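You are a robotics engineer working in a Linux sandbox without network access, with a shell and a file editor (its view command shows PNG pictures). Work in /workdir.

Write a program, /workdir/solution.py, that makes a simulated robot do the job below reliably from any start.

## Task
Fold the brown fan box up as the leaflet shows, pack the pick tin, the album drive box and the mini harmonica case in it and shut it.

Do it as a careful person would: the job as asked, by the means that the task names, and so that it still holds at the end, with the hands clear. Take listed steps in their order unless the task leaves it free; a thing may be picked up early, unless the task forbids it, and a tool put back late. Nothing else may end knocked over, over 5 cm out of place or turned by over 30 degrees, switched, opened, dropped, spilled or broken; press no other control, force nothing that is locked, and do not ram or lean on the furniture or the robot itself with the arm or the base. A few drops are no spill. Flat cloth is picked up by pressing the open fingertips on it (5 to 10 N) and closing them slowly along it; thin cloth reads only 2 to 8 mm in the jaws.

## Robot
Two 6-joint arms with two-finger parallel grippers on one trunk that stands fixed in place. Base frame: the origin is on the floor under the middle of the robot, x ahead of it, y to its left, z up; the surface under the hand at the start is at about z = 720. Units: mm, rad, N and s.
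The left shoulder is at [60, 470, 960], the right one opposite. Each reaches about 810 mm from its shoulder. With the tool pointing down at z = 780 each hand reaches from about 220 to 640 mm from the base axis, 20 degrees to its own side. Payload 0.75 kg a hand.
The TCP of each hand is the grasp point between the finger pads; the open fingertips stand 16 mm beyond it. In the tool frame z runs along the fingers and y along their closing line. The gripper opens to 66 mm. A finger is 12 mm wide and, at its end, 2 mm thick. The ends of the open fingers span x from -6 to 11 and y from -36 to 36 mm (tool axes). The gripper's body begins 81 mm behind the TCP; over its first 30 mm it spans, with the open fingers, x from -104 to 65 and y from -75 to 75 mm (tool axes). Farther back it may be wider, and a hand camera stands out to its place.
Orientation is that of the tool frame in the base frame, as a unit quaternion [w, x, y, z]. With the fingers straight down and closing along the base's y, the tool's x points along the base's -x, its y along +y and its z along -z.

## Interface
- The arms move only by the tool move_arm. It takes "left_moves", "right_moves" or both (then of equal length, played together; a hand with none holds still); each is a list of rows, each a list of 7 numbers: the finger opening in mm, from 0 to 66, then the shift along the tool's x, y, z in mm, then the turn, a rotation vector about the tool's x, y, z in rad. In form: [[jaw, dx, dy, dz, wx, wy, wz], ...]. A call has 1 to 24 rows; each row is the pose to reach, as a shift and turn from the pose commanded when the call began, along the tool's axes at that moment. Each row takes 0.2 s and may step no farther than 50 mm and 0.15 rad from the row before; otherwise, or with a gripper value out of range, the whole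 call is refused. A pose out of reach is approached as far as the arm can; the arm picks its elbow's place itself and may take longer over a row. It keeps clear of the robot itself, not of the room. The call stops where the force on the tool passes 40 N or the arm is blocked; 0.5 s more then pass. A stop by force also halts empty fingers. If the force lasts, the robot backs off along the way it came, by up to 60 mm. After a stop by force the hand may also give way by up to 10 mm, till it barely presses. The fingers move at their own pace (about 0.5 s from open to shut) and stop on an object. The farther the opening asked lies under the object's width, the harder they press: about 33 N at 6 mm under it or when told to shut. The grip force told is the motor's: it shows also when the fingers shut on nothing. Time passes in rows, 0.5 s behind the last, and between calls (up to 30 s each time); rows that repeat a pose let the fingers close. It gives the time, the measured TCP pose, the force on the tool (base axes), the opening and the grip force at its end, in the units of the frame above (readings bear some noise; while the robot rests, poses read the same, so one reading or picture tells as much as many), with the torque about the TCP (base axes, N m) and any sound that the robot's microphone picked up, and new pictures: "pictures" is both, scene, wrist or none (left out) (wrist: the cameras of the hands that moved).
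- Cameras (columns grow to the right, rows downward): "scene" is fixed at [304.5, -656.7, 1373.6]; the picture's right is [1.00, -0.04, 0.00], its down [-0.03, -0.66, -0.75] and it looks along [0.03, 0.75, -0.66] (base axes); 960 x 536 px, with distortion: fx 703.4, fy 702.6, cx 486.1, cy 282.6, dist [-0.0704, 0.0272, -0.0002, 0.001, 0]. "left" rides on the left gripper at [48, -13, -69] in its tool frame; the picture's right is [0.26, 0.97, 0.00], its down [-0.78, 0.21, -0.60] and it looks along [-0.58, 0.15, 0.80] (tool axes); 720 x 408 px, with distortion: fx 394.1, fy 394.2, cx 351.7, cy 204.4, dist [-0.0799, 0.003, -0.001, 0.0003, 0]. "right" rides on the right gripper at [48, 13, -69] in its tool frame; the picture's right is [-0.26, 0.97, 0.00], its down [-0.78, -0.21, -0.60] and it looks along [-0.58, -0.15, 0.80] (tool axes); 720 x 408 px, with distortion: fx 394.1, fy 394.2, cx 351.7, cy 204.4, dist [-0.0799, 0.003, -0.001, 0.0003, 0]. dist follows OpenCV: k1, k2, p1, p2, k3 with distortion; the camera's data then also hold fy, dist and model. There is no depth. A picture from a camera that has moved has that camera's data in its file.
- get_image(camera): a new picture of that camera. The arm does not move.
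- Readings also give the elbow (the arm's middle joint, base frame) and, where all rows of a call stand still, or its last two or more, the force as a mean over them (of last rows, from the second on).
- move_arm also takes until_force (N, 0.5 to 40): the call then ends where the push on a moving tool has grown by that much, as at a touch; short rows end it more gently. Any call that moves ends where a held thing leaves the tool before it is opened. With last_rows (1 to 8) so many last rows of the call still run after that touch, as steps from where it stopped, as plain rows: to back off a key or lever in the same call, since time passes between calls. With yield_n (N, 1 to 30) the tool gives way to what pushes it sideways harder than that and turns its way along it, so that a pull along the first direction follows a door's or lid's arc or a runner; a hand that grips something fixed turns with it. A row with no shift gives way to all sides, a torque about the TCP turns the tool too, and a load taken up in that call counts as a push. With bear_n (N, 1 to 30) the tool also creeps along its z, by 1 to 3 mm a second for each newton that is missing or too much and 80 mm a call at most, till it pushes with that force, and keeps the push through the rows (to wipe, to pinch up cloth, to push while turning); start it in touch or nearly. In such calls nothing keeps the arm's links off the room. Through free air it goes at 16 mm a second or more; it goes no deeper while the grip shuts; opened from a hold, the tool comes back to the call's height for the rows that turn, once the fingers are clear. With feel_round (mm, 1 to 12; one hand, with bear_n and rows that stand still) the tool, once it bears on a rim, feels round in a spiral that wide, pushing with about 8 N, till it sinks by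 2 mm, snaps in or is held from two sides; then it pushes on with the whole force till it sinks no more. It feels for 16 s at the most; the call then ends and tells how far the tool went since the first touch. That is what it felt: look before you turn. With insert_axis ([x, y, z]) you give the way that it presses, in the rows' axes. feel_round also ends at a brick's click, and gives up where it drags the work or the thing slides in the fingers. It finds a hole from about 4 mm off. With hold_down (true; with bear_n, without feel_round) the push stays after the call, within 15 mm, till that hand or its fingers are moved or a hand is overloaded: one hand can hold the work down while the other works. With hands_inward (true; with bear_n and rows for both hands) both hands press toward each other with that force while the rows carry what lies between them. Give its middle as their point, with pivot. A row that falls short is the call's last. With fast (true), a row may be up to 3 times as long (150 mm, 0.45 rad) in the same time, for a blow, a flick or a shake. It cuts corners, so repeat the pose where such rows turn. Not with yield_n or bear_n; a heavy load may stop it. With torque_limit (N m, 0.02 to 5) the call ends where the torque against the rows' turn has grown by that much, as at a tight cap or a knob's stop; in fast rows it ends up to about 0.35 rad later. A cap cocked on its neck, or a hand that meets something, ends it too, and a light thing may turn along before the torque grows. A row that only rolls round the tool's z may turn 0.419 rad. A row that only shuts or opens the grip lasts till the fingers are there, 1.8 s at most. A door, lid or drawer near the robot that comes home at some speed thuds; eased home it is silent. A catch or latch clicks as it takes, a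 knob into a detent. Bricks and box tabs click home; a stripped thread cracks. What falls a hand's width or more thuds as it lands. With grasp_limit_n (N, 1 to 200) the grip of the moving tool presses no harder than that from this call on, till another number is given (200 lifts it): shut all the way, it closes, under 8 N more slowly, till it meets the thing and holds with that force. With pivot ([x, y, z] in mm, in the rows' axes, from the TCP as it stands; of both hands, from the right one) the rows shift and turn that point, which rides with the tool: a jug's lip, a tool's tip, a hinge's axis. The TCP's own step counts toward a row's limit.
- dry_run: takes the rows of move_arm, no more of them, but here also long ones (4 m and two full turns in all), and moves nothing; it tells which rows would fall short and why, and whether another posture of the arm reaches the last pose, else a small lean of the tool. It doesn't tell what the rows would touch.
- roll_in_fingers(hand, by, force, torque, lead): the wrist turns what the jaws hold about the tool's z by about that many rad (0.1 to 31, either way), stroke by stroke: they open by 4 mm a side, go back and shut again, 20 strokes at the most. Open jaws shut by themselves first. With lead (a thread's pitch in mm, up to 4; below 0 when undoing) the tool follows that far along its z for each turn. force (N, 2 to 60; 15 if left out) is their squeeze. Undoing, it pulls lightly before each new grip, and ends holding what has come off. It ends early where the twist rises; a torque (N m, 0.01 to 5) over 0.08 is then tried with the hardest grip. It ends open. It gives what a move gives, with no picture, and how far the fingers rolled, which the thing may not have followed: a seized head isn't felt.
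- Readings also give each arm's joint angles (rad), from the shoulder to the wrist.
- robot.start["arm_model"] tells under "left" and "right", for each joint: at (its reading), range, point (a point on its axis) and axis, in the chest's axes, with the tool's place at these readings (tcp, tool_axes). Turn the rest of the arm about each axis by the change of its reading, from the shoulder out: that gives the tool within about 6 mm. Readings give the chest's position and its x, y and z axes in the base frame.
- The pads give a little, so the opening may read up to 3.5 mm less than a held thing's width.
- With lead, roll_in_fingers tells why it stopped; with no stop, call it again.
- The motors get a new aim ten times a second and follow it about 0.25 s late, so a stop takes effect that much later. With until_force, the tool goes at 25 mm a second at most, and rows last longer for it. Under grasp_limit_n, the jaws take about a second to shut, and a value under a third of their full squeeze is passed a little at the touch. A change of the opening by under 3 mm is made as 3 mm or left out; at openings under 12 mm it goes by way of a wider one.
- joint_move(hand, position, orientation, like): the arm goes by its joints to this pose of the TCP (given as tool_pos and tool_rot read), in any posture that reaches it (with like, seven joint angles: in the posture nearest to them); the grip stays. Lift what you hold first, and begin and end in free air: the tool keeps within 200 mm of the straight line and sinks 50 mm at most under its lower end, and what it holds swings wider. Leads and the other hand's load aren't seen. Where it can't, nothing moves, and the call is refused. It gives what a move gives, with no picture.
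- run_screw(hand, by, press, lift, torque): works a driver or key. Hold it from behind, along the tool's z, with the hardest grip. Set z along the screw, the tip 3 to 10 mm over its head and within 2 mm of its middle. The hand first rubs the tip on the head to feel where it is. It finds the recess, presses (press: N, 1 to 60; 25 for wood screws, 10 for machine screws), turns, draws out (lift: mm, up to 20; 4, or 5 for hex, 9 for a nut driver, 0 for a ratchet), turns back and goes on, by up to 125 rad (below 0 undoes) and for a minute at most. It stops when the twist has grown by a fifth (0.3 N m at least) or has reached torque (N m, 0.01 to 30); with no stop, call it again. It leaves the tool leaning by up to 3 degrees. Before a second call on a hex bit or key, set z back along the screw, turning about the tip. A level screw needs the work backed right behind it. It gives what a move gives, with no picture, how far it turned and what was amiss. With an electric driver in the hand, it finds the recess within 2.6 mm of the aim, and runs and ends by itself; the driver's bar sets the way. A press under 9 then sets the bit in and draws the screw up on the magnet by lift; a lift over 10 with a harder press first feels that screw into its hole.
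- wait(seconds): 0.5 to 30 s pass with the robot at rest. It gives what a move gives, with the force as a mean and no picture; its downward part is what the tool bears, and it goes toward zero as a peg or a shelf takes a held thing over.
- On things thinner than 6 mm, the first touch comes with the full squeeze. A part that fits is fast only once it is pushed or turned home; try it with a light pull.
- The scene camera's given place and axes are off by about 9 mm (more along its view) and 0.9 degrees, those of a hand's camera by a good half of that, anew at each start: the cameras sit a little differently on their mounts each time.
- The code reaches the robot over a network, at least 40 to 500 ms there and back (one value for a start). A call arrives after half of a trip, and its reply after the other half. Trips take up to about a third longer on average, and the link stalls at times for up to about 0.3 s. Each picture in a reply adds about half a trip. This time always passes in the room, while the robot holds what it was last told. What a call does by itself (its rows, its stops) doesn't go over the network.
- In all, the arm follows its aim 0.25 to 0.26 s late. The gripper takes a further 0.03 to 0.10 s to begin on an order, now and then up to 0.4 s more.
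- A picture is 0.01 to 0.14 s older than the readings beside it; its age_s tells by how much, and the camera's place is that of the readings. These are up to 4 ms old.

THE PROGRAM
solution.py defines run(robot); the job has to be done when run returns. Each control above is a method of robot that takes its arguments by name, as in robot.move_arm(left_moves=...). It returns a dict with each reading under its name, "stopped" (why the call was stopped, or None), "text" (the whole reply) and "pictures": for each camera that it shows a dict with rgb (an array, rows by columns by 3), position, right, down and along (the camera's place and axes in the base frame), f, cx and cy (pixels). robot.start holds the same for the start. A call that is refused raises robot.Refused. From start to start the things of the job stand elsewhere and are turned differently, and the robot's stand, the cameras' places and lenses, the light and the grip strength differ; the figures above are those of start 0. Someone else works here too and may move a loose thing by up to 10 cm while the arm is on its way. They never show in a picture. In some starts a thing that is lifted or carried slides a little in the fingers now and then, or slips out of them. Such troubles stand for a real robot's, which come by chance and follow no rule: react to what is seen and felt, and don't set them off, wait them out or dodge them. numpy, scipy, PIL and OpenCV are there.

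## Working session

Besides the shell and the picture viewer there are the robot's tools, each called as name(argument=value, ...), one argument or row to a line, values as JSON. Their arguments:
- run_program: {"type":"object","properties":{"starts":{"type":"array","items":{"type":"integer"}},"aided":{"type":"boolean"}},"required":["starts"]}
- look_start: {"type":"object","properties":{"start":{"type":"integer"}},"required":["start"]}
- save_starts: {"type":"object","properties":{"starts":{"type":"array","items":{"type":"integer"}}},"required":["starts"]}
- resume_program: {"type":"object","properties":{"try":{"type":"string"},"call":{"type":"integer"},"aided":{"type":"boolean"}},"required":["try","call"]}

Start 0 reads:
time: 0.0
left_tool_pos: [321.3, 146.6, 1035.5]
left_tool_rot: [-0.005, 0.002, 1.0, 0.005]
left_ft_force: [1.3, -0.3, 0.8]
left_moment: [0.01, 0.03, 0.01]
left_width: 65.9
left_gripper_force: 0.0
left_joint angles: [0.89, 0.204, 0.0, 1.389, 0.002, 1.566, 0.887]
left_elbow: [135.1, 377.0, 1241.9]
right_tool_pos: [370.3, -190.5, 986.7]
right_tool_rot: [-0.006, -0.002, 1.0, -0.005]
right_ft_force: [0.1, 0.1, 0.9]
right_moment: [-0.02, 0.01, -0.01]
right_width: 65.9
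right_gripper_force: 0.1
right_joint angles: [0.733, 0.225, 0.0, 1.522, 0.002, 1.408, 0.728]
right_elbow: [153.0, -386.1, 1239.0]
chest position: [-0.0, 0.0, 959.9]
chest axes: [[1.0, 0.0, 0.0], [0.0, 1.0, 0.0], [0.0, 0.0, 1.0]]
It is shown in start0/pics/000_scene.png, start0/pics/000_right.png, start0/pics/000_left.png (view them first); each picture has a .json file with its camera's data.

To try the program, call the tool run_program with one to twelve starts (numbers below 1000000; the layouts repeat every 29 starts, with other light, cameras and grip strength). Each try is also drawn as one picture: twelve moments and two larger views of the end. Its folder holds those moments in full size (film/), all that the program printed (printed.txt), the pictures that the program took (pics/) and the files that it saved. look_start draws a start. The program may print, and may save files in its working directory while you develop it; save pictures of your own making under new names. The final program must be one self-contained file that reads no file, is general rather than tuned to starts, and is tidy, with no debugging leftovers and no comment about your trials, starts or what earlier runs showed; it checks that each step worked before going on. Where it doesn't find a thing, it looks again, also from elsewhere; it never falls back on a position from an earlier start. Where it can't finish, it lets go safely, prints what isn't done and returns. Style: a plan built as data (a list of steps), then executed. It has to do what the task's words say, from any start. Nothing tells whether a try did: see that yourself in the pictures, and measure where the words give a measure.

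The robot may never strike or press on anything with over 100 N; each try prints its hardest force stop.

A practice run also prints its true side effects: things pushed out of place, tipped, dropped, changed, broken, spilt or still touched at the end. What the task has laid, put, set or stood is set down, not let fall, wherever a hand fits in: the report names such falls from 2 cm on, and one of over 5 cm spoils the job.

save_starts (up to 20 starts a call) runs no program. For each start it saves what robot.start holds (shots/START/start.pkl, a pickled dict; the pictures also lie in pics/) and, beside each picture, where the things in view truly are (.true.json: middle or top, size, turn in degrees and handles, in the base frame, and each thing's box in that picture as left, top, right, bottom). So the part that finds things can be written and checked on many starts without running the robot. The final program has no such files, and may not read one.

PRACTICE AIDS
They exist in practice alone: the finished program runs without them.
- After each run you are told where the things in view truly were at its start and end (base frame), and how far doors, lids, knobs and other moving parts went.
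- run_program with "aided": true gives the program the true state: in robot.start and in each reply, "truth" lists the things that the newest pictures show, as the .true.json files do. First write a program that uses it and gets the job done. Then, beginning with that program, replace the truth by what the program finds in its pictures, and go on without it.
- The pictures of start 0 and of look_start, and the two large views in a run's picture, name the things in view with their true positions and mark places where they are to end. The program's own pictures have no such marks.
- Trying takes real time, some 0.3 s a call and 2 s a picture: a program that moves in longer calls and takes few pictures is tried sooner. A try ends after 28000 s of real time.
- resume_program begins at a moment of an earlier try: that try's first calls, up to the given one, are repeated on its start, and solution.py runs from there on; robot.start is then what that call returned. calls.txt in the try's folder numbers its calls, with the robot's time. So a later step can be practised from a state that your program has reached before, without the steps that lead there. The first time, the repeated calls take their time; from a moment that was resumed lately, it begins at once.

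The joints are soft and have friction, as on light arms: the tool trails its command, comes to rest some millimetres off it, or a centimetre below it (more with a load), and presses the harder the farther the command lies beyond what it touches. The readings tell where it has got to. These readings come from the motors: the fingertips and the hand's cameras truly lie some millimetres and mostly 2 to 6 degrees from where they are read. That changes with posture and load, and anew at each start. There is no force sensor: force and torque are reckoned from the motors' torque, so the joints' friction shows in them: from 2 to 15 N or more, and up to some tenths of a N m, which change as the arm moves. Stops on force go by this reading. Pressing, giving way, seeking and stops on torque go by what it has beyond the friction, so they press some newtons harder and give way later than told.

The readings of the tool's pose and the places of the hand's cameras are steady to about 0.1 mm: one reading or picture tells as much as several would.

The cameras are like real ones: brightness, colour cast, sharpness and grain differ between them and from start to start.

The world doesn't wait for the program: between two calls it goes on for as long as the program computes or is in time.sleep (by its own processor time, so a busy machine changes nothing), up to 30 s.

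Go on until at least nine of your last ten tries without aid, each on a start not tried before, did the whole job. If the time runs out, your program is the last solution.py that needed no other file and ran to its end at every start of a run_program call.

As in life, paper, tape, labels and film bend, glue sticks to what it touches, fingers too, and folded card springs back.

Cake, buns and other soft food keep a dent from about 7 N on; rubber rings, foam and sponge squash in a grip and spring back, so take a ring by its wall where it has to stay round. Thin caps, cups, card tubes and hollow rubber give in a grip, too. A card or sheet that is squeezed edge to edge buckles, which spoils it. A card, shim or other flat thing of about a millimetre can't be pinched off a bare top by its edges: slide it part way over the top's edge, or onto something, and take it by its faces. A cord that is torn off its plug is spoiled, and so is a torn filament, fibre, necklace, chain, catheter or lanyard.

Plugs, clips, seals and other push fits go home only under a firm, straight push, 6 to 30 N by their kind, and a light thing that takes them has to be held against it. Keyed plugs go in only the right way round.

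```bash
cd /workdir; ls -laR . | head -50; cat start0/pics/*.json; nproc; free -g; python3 -V
```

```text
.:
total 16
drwxr-xr-x  4 agent agent 4096 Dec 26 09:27 .
drwxr-xr-x 22 root  root  4096 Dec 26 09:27 ..
drwxr-xr-x  2 agent agent 4096 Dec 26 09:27 pics
drwxr-xr-x  3 agent agent 4096 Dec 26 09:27 start0

./pics:
total 8
drwxr-xr-x 2 agent agent 4096 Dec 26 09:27 .
drwxr-xr-x 4 agent agent 4096 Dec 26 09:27 ..

./start0:
total 12
drwxr-xr-x 3 agent agent 4096 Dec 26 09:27 .
drwxr-xr-x 4 agent agent 4096 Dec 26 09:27 ..
drwxr-xr-x 2 agent agent 4096 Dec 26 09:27 pics

./start0/pics:
total 1540
drwxr-xr-x 2 agent agent   4096 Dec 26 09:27 .
drwxr-xr-x 3 agent agent   4096 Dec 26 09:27 ..
-rw-r--r-- 1 agent agent    273 Jan  1  1970 000_left.json
-rw-r--r-- 1 agent agent 404735 Jan  1  1970 000_left.png
-rw-r--r-- 1 agent agent    276 Jan  1  1970 000_right.json
-rw-r--r-- 1 agent agent 380773 Jan  1  1970 000_right.png
-rw-r--r-- 1 agent agent    274 Jan  1  1970 000_scene.json
-rw-r--r-- 1 agent agent 768355 Jan  1  1970 000_scene.png
{"position": [274.3, 133.1, 1106.2], "right": [-0.2529, 0.9674, 0.0126], "down": [0.7824, 0.1969, 0.5908], "along": [0.5691, 0.1592, -0.8067], "f": 394.1, "cx": 351.7, "cy": 204.4, "fy": 394.2, "dist": [-0.0799, 0.003, -0.001, 0.0003, 0], "model": "radial", "age_s": 0.044}{"position": [323.0, -177.0, 1056.2], "right": [0.2534, 0.9673, -0.0104], "down": [0.7824, -0.1987, 0.5902], "along": [0.5688, -0.1576, -0.8071], "f": 394.1, "cx": 351.7, "cy": 204.4, "fy": 394.2, "dist": [-0.0799, 0.003, -0.001, 0.0003, 0], "model": "radial", "age_s": 0.019}{"position": [304.5, -656.7, 1373.6], "right": [0.9991, -0.0429, 0.0], "down": [-0.0284, -0.6604, -0.7504], "along": [0.0322, 0.7497, -0.661], "f": 703.4, "cx": 486.1, "cy": 282.6, "fy": 702.6, "dist":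 [-0.0704, 0.0272, -0.0002, 0.001, 0], "model": "radial", "age_s": 0.033}2
               total        used        free      shared  buff/cache   available
Mem:               3           0           3           0           0           3
Swap:              0           0           0
Python 3.13.15
```

View /workdir/start0/pics/000_scene.png

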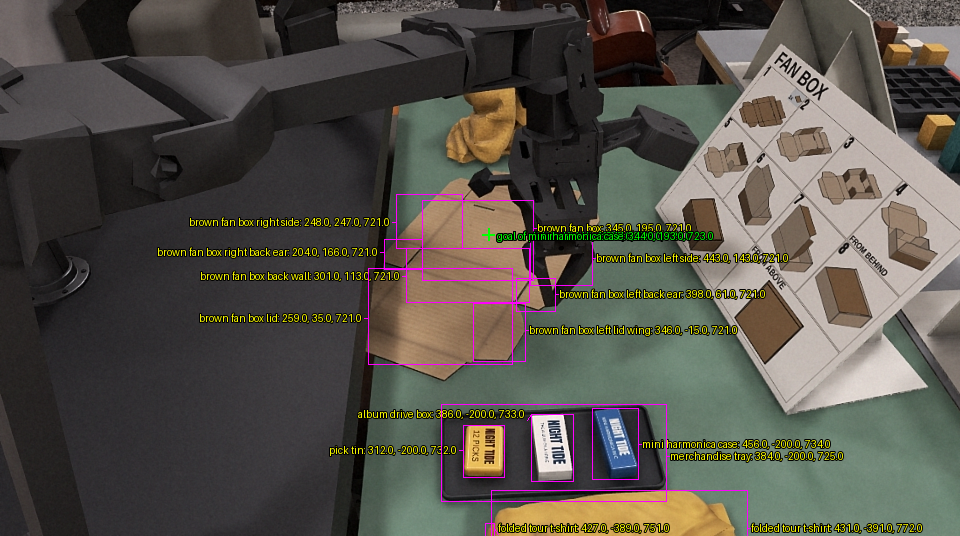

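View /workdir/start0/pics/000_right.png

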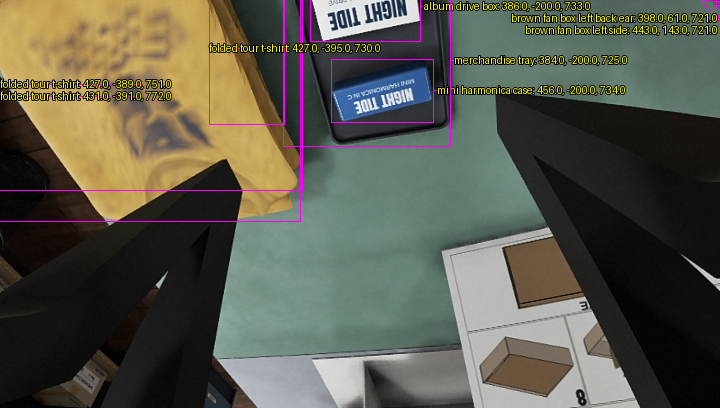

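View /workdir/start0/pics/000_left.png

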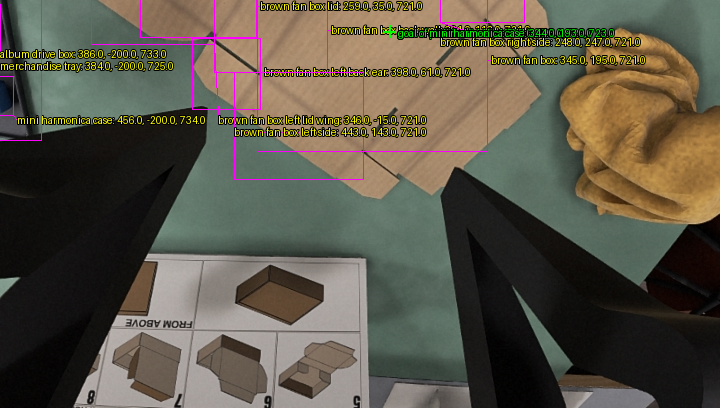

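save_starts(
  starts=[0,1,2,3,4,5,6,7,8,9,10,11,12,13,14,15,16,17,18,19],
)

```text
shots/0: start.pkl, pics/000_scene.true.json, pics/000_right.true.json, pics/000_left.true.json
shots/1: start.pkl, pics/000_scene.true.json, pics/000_right.true.json, pics/000_left.true.json
shots/2: start.pkl, pics/000_scene.true.json, pics/000_right.true.json, pics/000_left.true.json
shots/3: start.pkl, pics/000_scene.true.json, pics/000_right.true.json, pics/000_left.true.json
shots/4: start.pkl, pics/000_scene.true.json, pics/000_right.true.json, pics/000_left.true.json
shots/5: start.pkl, pics/000_scene.true.json, pics/000_right.true.json, pics/000_left.true.json
shots/6: start.pkl, pics/000_scene.true.json, pics/000_right.true.json, pics/000_left.true.json
shots/7: start.pkl, pics/000_scene.true.json, pics/000_right.true.json, pics/000_left.true.json
shots/8: start.pkl, pics/000_scene.true.json, pics/000_right.true.json, pics/000_left.true.json
shots/9: start.pkl, pics/000_scene.true.json, pics/000_right.true.json, pics/000_left.true.json
shots/10: start.pkl, pics/000_scene.true.json, pics/000_right.true.json, pics/000_left.true.json
shots/11: start.pkl, pics/000_scene.true.json, pics/000_right.true.json, pics/000_left.true.json
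shots/12: start.pkl, pics/000_scene.true.json, pics/000_right.true.json, pics/000_left.true.json
shots/13: start.pkl, pics/000_scene.true.json, pics/000_right.true.json, pics/000_left.true.json
shots/14: start.pkl, pics/000_scene.true.json, pics/000_right.true.json, pics/000_left.true.json
shots/15: start.pkl, pics/000_scene.true.json, pics/000_right.true.json, pics/000_left.true.json
shots/16: start.pkl, pics/000_scene.true.json, pics/000_right.true.json, pics/000_left.true.json
shots/17: start.pkl, pics/000_scene.true.json, pics/000_right.true.json, pics/000_left.true.json
shots/18: start.pkl, pics/000_scene.true.json, pics/000_right.true.json, pics/000_left.true.json
shots/19: start.pkl, pics/000_scene.true.json, pics/000_right.true.json, pics/000_left.true.json
```

save_starts(
  starts=[20,21,22,23,24,25,26,27,28],
)

```text
shots/20: start.pkl, pics/000_scene.true.json, pics/000_right.true.json, pics/000_left.true.json
shots/21: start.pkl, pics/000_scene.true.json, pics/000_right.true.json, pics/000_left.true.json
shots/22: start.pkl, pics/000_scene.true.json, pics/000_right.true.json, pics/000_left.true.json
shots/23: start.pkl, pics/000_scene.true.json, pics/000_right.true.json, pics/000_left.true.json
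shots/24: start.pkl, pics/000_scene.true.json, pics/000_right.true.json, pics/000_left.true.json
shots/25: start.pkl, pics/000_scene.true.json, pics/000_right.true.json, pics/000_left.true.json
shots/26: start.pkl, pics/000_scene.true.json, pics/000_right.true.json, pics/000_left.true.json
shots/27: start.pkl, pics/000_scene.true.json, pics/000_right.true.json, pics/000_left.true.json
shots/28: start.pkl, pics/000_scene.true.json, pics/000_right.true.json, pics/000_left.true.json
```

```bash
cd /workdir; ls -R shots/0; cat shots/0/pics/000_scene.true.json; echo; python3 -c "
import pickle
d=pickle.load(open('shots/0/start.pkl','rb'))
for k,v in d.items():
    if k!='pictures': print(k,':',v)
print({k:{a:(b if a!='rgb' else b.shape) for a,b in v.items()} for k,v in d['pictures'].items()})
"; pip list 2>/dev/null
```

```text
shots/0:
pics
start.pkl

shots/0/pics:
000_left.json
000_left.png
000_left.true.json
000_right.json
000_right.png
000_right.true.json
000_scene.json
000_scene.png
000_scene.true.json
{"time_s": 0.0, "things": [{"name": "brown fan box", "centre": [345.0, 195.0, 721.0], "size": [173.0, 138.0, 3.0], "yaw": 152.0, "tilt": 0, "foot_top_z": [720.0, 723.0], "box": [422, 200, 533, 280]}, {"name": "pick tin", "centre": [312.0, -200.0, 732.0], "size": [60.0, 42.0, 17.0], "yaw": -94.0, "tilt": 0, "foot_top_z": [724.0, 741.0], "box": [463, 425, 504, 477]}, {"name": "brown fan box inside", "top": [344.0, 193.0, 723.0], "size": [146.0, 101.0], "yaw": 152.0}, {"name": "album drive box", "centre": [386.0, -200.0, 733.0], "size": [75.0, 36.0, 18.0], "yaw": -90.0, "tilt": 0, "foot_top_z": [724.0, 742.0], "box": [531, 414, 573, 481]}, {"name": "mini harmonica case", "centre": [456.0, -200.0, 734.0], "size": [80.0, 30.0, 21.0], "yaw": -86.0, "tilt": 0, "foot_top_z": [724.0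, 745.0], "box": [592, 408, 638, 479]}, {"name": "merchandise tray", "centre": [384.0, -200.0, 725.0], "size": [110.0, 240.0, 10.0], "yaw": -90.0, "tilt": 0, "foot_top_z": [720.0, 730.0], "box": [441, 404, 666, 501]}, {"name": "folded tour t-shirt", "centre": [431.0, -391.0, 772.0], "size": [215.0, 244.0, 21.0], "yaw": -90.0, "tilt": 0, "foot_top_z": [760.0, 784.0], "box": [491, 490, 747, 573]}, {"name": "folded tour t-shirt", "centre": [427.0, -389.0, 751.0], "size": [215.0, 244.0, 21.0], "yaw": -89.0, "tilt": 0, "foot_top_z": [739.0, 763.0], "box": [485, 523, 494, 573]}, {"name": "brown fan box back wall", "centre": [301.0, 113.0, 721.0], "moves": "turns", "axis": [-0.88, 0.47, 0.0], "pivot": [312.0, 134.0, 721.0], "now": -0.0, "shut_open": [90.0, 0.0], "box": [406, 248, 529, 302]}, {"name": "brown fan box left lid wing", "centre": [346.0, -15.0, 721.0], "handles": [[353.0, -31.0, 721.0]], "moves": "turns", "axis": [-0.47, -0.88, 0.0], "pivot": [331.0, -4.0, 721.0], "now": 0.0, "shut_open": [90.0, 0.0], "box": [473, 303, 525, 361]}, {"name": "folded tour t-shirt", "centre": [427.0, -395.0, 730.0], "size": [215.0, 244.0, 21.0], "yaw": -91.0, "tilt": 0, "foot_top_z": [720.0, 741.0]}, {"name": "brown fan box right back ear", "centre": [204.0, 166.0, 721.0], "handles": [[198.0, 146.0, 721.0]], "moves": "turns", "axis": [-0.88, 0.47, 0.0], "pivot": [216.0, 190.0, 721.0], "now": 0.0, "shut_open": [90.0, 0.0], "box": [384, 239, 422, 269]}, {"name": "brown fan box left back ear", "centre": [398.0, 61.0, 721.0], "handles": [[380.0, 47.0, 721.0]], "moves": "turns", "axis": [-0.88, 0.47, 0.0], "pivot": [412.0, 84.0, 721.0], "now": 0.0, "shut_open": [90.0, 0.0], "box": [516, 278, 555, 311]}, {"name": "brown fan box right side", "centre": [248.0, 247.0, 721.0], "moves": "turns", "axis":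 [0.47, 0.88, 0.0], "pivot": [269.0, 236.0, 721.0], "now": 0.0, "shut_open": [90.0, 0.0], "box": [396, 194, 462, 248]}, {"name": "brown fan box left side", "centre": [443.0, 143.0, 721.0], "moves": "turns", "axis": [-0.47, -0.88, 0.0], "pivot": [421.0, 154.0, 721.0], "now": -0.0, "shut_open": [90.0, 0.0], "box": [530, 234, 592, 285]}, {"name": "brown fan box lid", "centre": [259.0, 35.0, 721.0], "moves": "turns", "axis": [-0.88, 0.47, 0.0], "pivot": [290.0, 92.0, 721.0], "now": -0.0, "shut_open": [90.0, 0.0], "box": [368, 268, 512, 364]}]}
stopped : None
text : time: 0.0
left_tool_pos: [321.3, 146.6, 1035.5]
left_tool_rot: [-0.005, 0.002, 1.0, 0.005]
left_ft_force: [1.3, -0.3, 0.8]
left_moment: [0.01, 0.03, 0.01]
left_width: 65.9
left_gripper_force: 0.0
left_joint angles: [0.89, 0.204, 0.0, 1.389, 0.002, 1.566, 0.887]
left_elbow: [135.1, 377.0, 1241.9]
right_tool_pos: [370.3, -190.5, 986.7]
right_tool_rot: [-0.006, -0.002, 1.0, -0.005]
right_ft_force: [0.1, 0.1, 0.9]
right_moment: [-0.02, 0.01, -0.01]
right_width: 65.9
right_gripper_force: 0.1
right_joint angles: [0.733, 0.225, 0.0, 1.522, 0.002, 1.408, 0.728]
right_elbow: [153.0, -386.1, 1239.0]
chest position: [-0.0, 0.0, 959.9]
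chest axes: [[1.0, 0.0, 0.0], [0.0, 1.0, 0.0], [0.0, 0.0, 1.0]]
time : 0.0
left_tool_pos : [321.3, 146.6, 1035.5]
left_tool_rot : [-0.005, 0.002, 1.0, 0.005]
left_ft_force : [1.3, -0.3, 0.8]
left_moment : [0.01, 0.03, 0.01]
left_width : 65.9
left_gripper_force : 0.0
left_joint angles : [0.89, 0.204, 0.0, 1.389, 0.002, 1.566, 0.887]
left_elbow : [135.1, 377.0, 1241.9]
right_tool_pos : [370.3, -190.5, 986.7]
right_tool_rot : [-0.006, -0.002, 1.0, -0.005]
right_ft_force : [0.1, 0.1, 0.9]
right_moment : [-0.02, 0.01, -0.01]
right_width : 65.9
right_gripper_force : 0.1
right_joint angles : [0.733, 0.225, 0.0, 1.522, 0.002, 1.408, 0.728]
right_elbow : [153.0, -386.1, 1239.0]
chest position : [-0.0, 0.0, 959.9]
chest axes : [[1.0, 0.0, 0.0], [0.0, 1.0, 0.0], [0.0, 0.0, 1.0]]
arm_model : {'left': {'at': [0.89029, 0.20385, 0.0, 1.38876, 0.00262, 1.56486, 0.88628], 'range': [[-3.05433, 3.05433], [-1.81514, 1.22173], [0.0, 0.0], [0.03491, 3.10669], [-3.05433, 3.05433], [-1.8326, 2.19911], [-3.05433, 3.05433]], 'point': [[60.0, 470.0, -48.0], [60.0, 470.0, 0.0], [60.0, 470.0, 0.0], [134.9, 377.5, 281.7], [260.7, 222.1, 277.4], [323.6, 144.3, 275.2], [322.4, 145.5, 170.4]], 'axis': [[0.0, 0.0, -1.0], [0.7773, 0.6292, 0.0], [0.0, 0.0, 0.0], [0.7773, 0.6292, 0.0], [-0.629, 0.7771, 0.0219], [0.7772, 0.6292, -0.0026], [0.012, -0.0107, 0.9999]], 'slides': [False, False, False, False, False, False, False], 'tcp': [321.3, 146.5, 75.5], 'tool_axes': [[-0.9999, 0.0032, 0.0112], [0.0033, 0.9999, 0.0107], [-0.0112, 0.0107, -0.9999]]}, 'right': {'at': [0.73251, 0.22515, 0.0, 1.52263, 0.00244, 1.40831, 0.7285], 'range': [[-3.05433, 3.05433], [-1.81514, 1.22173], [0.0, 0.0], [0.03491, 3.10669], [-3.05433, 3.05433], [-1.8326, 2.19911], [-3.05433, 3.05433]], 'point': [[60.0, -470.0, -48.1], [60.0, -470.0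, 0.0], [60.0, -470.0, 0.0], [153.0, -386.4, 279.1], [299.4, -254.7, 243.9], [372.6, -188.9, 226.3], [371.3, -189.7, 121.6]], 'axis': [[0.0, 0.0, 1.0], [-0.6687, 0.7436, 0.0], [0.0, 0.0, 0.0], [-0.6687, 0.7436, 0.0], [0.7319, 0.6582, -0.1761], [-0.6684, 0.7438, 0.0024], [-0.0123, -0.0079, -0.9999]], 'slides': [False, False, False, False, False, False, False], 'tcp': [370.2, -190.5, 26.6], 'tool_axes': [[-0.9999, -0.0027, 0.0116], [-0.0028, 1.0, -0.0079], [-0.0115, -0.0079, -0.9999]]}}
{'scene': {'position': array([ 304.5, -656.7, 1373.6]), 'right': array([ 0.9991, -0.0429,  0.    ]), 'down': array([-0.0284, -0.6604, -0.7504]), 'along': array([ 0.0322,  0.7497, -0.661 ]), 'f': 703.4, 'cx': 486.1, 'cy': 282.6, 'fy': 702.6, 'dist': array([-0.0704,  0.0272, -0.0002,  0.001 ,  0.    ]), 'model': 'radial', 'age_s': 0.033, 'rgb': (536, 960, 3)}, 'right': {'position': array([ 323. , -177. , 1056.2]), 'right': array([ 0.2534,  0.9673, -0.0104]), 'down': array([ 0.7824, -0.1987,  0.5902]), 'along': array([ 0.5688, -0.1576, -0.8071]), 'f': 394.1, 'cx': 351.7, 'cy': 204.4, 'fy': 394.2, 'dist': array([-0.0799,  0.003 , -0.001 ,  0.0003,  0.    ]), 'model': 'radial', 'age_s': 0.019, 'rgb': (408, 720, 3)}, 'left': {'position': array([ 274.3,  133.1, 1106.2]), 'right': array([-0.2529,  0.9674,  0.0126]), 'down': array([0.7824, 0.1969, 0.5908]), 'along': array([ 0.5691,  0.1592, -0.8067]), 'f': 394.1, 'cx': 351.7, 'cy': 204.4, 'fy': 394.2, 'dist': array([-0.0799,  0.003 , -0.001 ,  0.0003,  0.    ]), 'model': 'radial', 'age_s': 0.044, 'rgb': (408, 720, 3)}}
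```

```bash
cd /workdir; python3 -c "
import numpy, scipy, cv2, PIL; print(numpy.__version__, scipy.__version__, cv2.__version__, PIL.__version__)
try:
    import mujoco; print('mujoco')
except Exception as e: print(e)
try:
    import matplotlib; print('mpl')
except Exception as e: print(e)
"; which gcc g++ cc
python3 - <<'E'
import json,pickle
for s in range(29):
    T={}
    for c in ['scene','left','right']:
        for t in json.load(open(f'shots/{s}/pics/000_{c}.true.json'))['things']:
            T.setdefault(t['name'],t)
    d=pickle.load(open(f'shots/{s}/start.pkl','rb'))
    b=T.get('brown fan box')
    print(s,b and (b['centre'],b['size'],b['yaw']),T.get('brown fan box inside',{}).get('size'),'tray',T.get('merchandise tray',{}).get('centre'),T.get('merchandise tray',{}).get('yaw'), d['pictures']['scene']['position'], d['chest position'])
E
```

```text
2.3.5 1.16.1 4.12.0 12.3.0
mujoco
No module named 'matplotlib'
0 ([345.0, 195.0, 721.0], [173.0, 138.0, 3.0], 152.0) [146.0, 101.0] tray [384.0, -200.0, 725.0] -90.0 [ 304.5 -656.7 1373.6] [-0.0, 0.0, 959.9]
1 ([326.0, 45.0, 721.0], [173.0, 138.0, 3.0], -152.0) [146.0, 101.0] tray [379.0, -352.0, 725.0] -88.0 [ 386.6  546.7 1432.5] [0.0, 0.0, 959.9]
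2 ([401.0, 246.0, 721.0], [173.0, 138.0, 3.0], 165.0) [146.0, 101.0] tray [413.0, -127.0, 725.0] -100.0 [-249.   824.7 2177.5] [-0.2, 0.1, 960.1]
3 ([376.0, 259.0, 721.0], [173.0, 138.0, 3.0], -165.0) [146.0, 101.0] tray [398.0, -153.0, 725.0] -90.0 [  30.5  719.2 1447.4] [0.1, -0.1, 960.0]
4 ([403.0, 120.0, 721.0], [173.0, 138.0, 3.0], -162.0) [146.0, 101.0] tray [398.0, -253.0, 725.0] -90.0 [  72.9  626.9 1423.6] [0.0, -0.1, 960.0]
5 ([312.0, 173.0, 721.0], [173.0, 138.0, 3.0], -149.0) [146.0, 101.0] tray None None [ 223.   705.4 1412.9] [0.0, -0.0, 960.1]
6 ([391.0, 157.0, 721.0], [173.0, 138.0, 3.0], 150.0) [146.0, 101.0] tray [398.0, -203.0, 725.0] -90.0 [ 260.1  745.3 1337.7] [-0.1, -0.1, 959.9]
7 ([327.0, 97.0, 721.0], [173.0, 138.0, 3.0], 156.0) [146.0, 101.0] tray [314.0, -303.0, 725.0] -92.0 [-450.5 -875.6 2085.2] [-0.0, -0.0, 959.9]
8 ([392.0, 88.0, 721.0], [173.0, 138.0, 3.0], -150.0) [146.0, 101.0] tray [361.0, -247.0, 725.0] -91.0 [  79.5  676.  1293.7] [-0.1, -0.0, 960.1]
9 ([274.0, 242.0, 721.0], [173.0, 138.0, 3.0], -141.0) [146.0, 101.0] tray [443.0, -131.0, 725.0] -94.0 [  48.  1129.1 1484.8] [0.0, -0.1, 959.8]
10 ([469.0, 55.0, 721.0], [173.0, 138.0, 3.0], -17.0) [146.0, 101.0] tray [400.0, -303.0, 725.0] -87.0 [ 112.9 -734.8 1368.8] [0.0, 0.1, 960.2]
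11 ([324.0, 214.0, 721.0], [173.0, 138.0, 3.0], 179.0) [146.0, 101.0] tray [348.0, -153.0, 725.0] -90.0 [ -76.4 -408.5 1420.9] [0.1, 0.0, 960.2]
12 ([422.0, 25.0, 721.0], [173.0, 138.0, 3.0], -159.0) [146.0, 101.0] tray [393.0, -350.0, 725.0] -89.0 [ 305.2  427.9 1504.6] [0.0, -0.3, 960.0]
13 ([396.0, 299.0, 722.0], [173.0, 138.0, 3.0], 179.0) [146.0, 101.0] tray None None [ 181.3  808.1 1371.2] [0.2, -0.1, 960.1]
14 ([344.0, 209.0, 721.0], [173.0, 138.0, 3.0], -178.0) None tray [398.0, -153.0, 725.0] -90.0 [ 110.3  521.6 1593.2] [0.1, 0.0, 960.1]
15 ([394.0, 245.0, 721.0], [173.0, 138.0, 3.0], -38.0) [146.0, 101.0] tray [366.0, -189.0, 725.0] -97.0 [-165.2 -522.5 1348.9] [-0.0, 0.0, 959.7]
16 ([373.0, 98.0, 722.0], [173.0, 138.0, 3.0], 33.0) [146.0, 101.0] tray [392.0, -307.0, 725.0] -87.0 [ 138.9  -65.1 1776.8] [-0.1, -0.0, 960.0]
17 ([441.0, 89.0, 722.0], [173.0, 138.0, 3.0], 8.0) [146.0, 101.0] tray [366.0, -223.0, 725.0] 89.0 [  22.6 -367.6 1572.5] [-0.1, 0.0, 959.9]
18 ([325.0, 246.0, 721.0], [173.0, 138.0, 3.0], -171.0) [146.0, 101.0] tray [396.0, -152.0, 725.0] -89.0 [ 214.4  -43.9 1740.4] [-0.1, -0.0, 960.0]
19 ([353.0, 208.0, 721.0], [173.0, 138.0, 3.0], 175.0) [146.0, 101.0] tray [398.0, -153.0, 725.0] -90.0 [ -58.8 -490.3 1829.3] [0.0, 0.2, 960.2]
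20 ([317.0, 244.0, 721.0], [173.0, 138.0, 3.0], -169.0) [146.0, 101.0] tray [377.0, -156.0, 725.0] -89.0 [ 225.3  804.9 1354.7] [0.1, 0.0, 959.9]
21 ([442.0, 77.0, 721.0], [173.0, 138.0, 3.0], -22.0) [146.0, 101.0] tray [397.0, -299.0, 725.0] -89.0 [ 149.8 -481.  1638.6] [0.0, -0.1, 959.8]
22 ([386.0, 259.0, 721.0], [173.0, 138.0, 3.0], -157.0) [146.0, 101.0] tray [397.0, -153.0, 725.0] -84.0 [ -268.5 -1645.3  1911.3] [0.2, 0.0, 959.8]
23 ([447.0, 211.0, 721.0], [173.0, 138.0, 3.0], 173.0) [146.0, 101.0] tray [400.0, -154.0, 725.0] -90.0 [ 143.4 1089.7 1484.2] [0.1, -0.2, 959.9]
24 ([433.0, 235.0, 721.0], [173.0, 138.0, 3.0], 136.0) [146.0, 101.0] tray [348.0, -204.0, 725.0] -90.0 [ 280.7  844.6 1379.4] [0.0, -0.1, 960.0]
25 ([402.0, 183.0, 721.0], [173.0, 138.0, 3.0], -167.0) [146.0, 101.0] tray None None [  35.9  636.  1843.5] [-0.1, -0.0, 960.0]
26 ([368.0, 176.0, 722.0], [173.0, 138.0, 3.0], -153.0) [146.0, 101.0] tray [446.0, -225.0, 725.0] 83.0 [ 128.4 -363.  1570.6] [-0.2, -0.1, 960.1]
27 ([392.0, 176.0, 721.0], [173.0, 138.0, 3.0], 19.0) [146.0, 101.0] tray [348.0, -150.0, 725.0] -94.0 [  55.9 -397.3 1502.5] [-0.1, 0.1, 960.0]
28 ([463.0, 245.0, 722.0], [173.0, 138.0, 3.0], -14.0) [146.0, 101.0] tray [448.0, -132.0, 725.0] 104.0 [ 109.4  919.6 1320.2] [-0.2, -0.0, 960.0]which: no gcc in (/usr/local/sbin:/usr/local/bin:/usr/sbin:/usr/bin:/sbin:/bin)
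which: no g++ in (/usr/local/sbin:/usr/local/bin:/usr/sbin:/usr/bin:/sbin:/bin)
which: no cc in (/usr/local/sbin:/usr/local/bin:/usr/sbin:/usr/bin:/sbin:/bin)
```

```bash
cd /workdir; python3 - <<'E'
import cv2,numpy as np
for k in range(0,29,6):
    ims=[]
    for s in range(k,k+6):
        im=cv2.imread(f'shots/{s}/pics/000_scene.png') if s<29 else np.zeros((536,960,3),np.uint8)
        cv2.putText(im,str(s),(10,40),0,1.3,(0,255,255),3)
        ims.append(im)
    cv2.imwrite(f'/tmp/m{k}.png',np.vstack([np.hstack(ims[i:i+2]) for i in (0,2,4)]))
im=cv2.imread('shots/0/pics/000_scene.png')
cv2.imwrite('/tmp/leaf.png',cv2.resize(im[30:420,640:960],None,fx=3.5,fy=3.5,interpolation=cv2.INTER_CUBIC))
E
```

```text
(no output)
```

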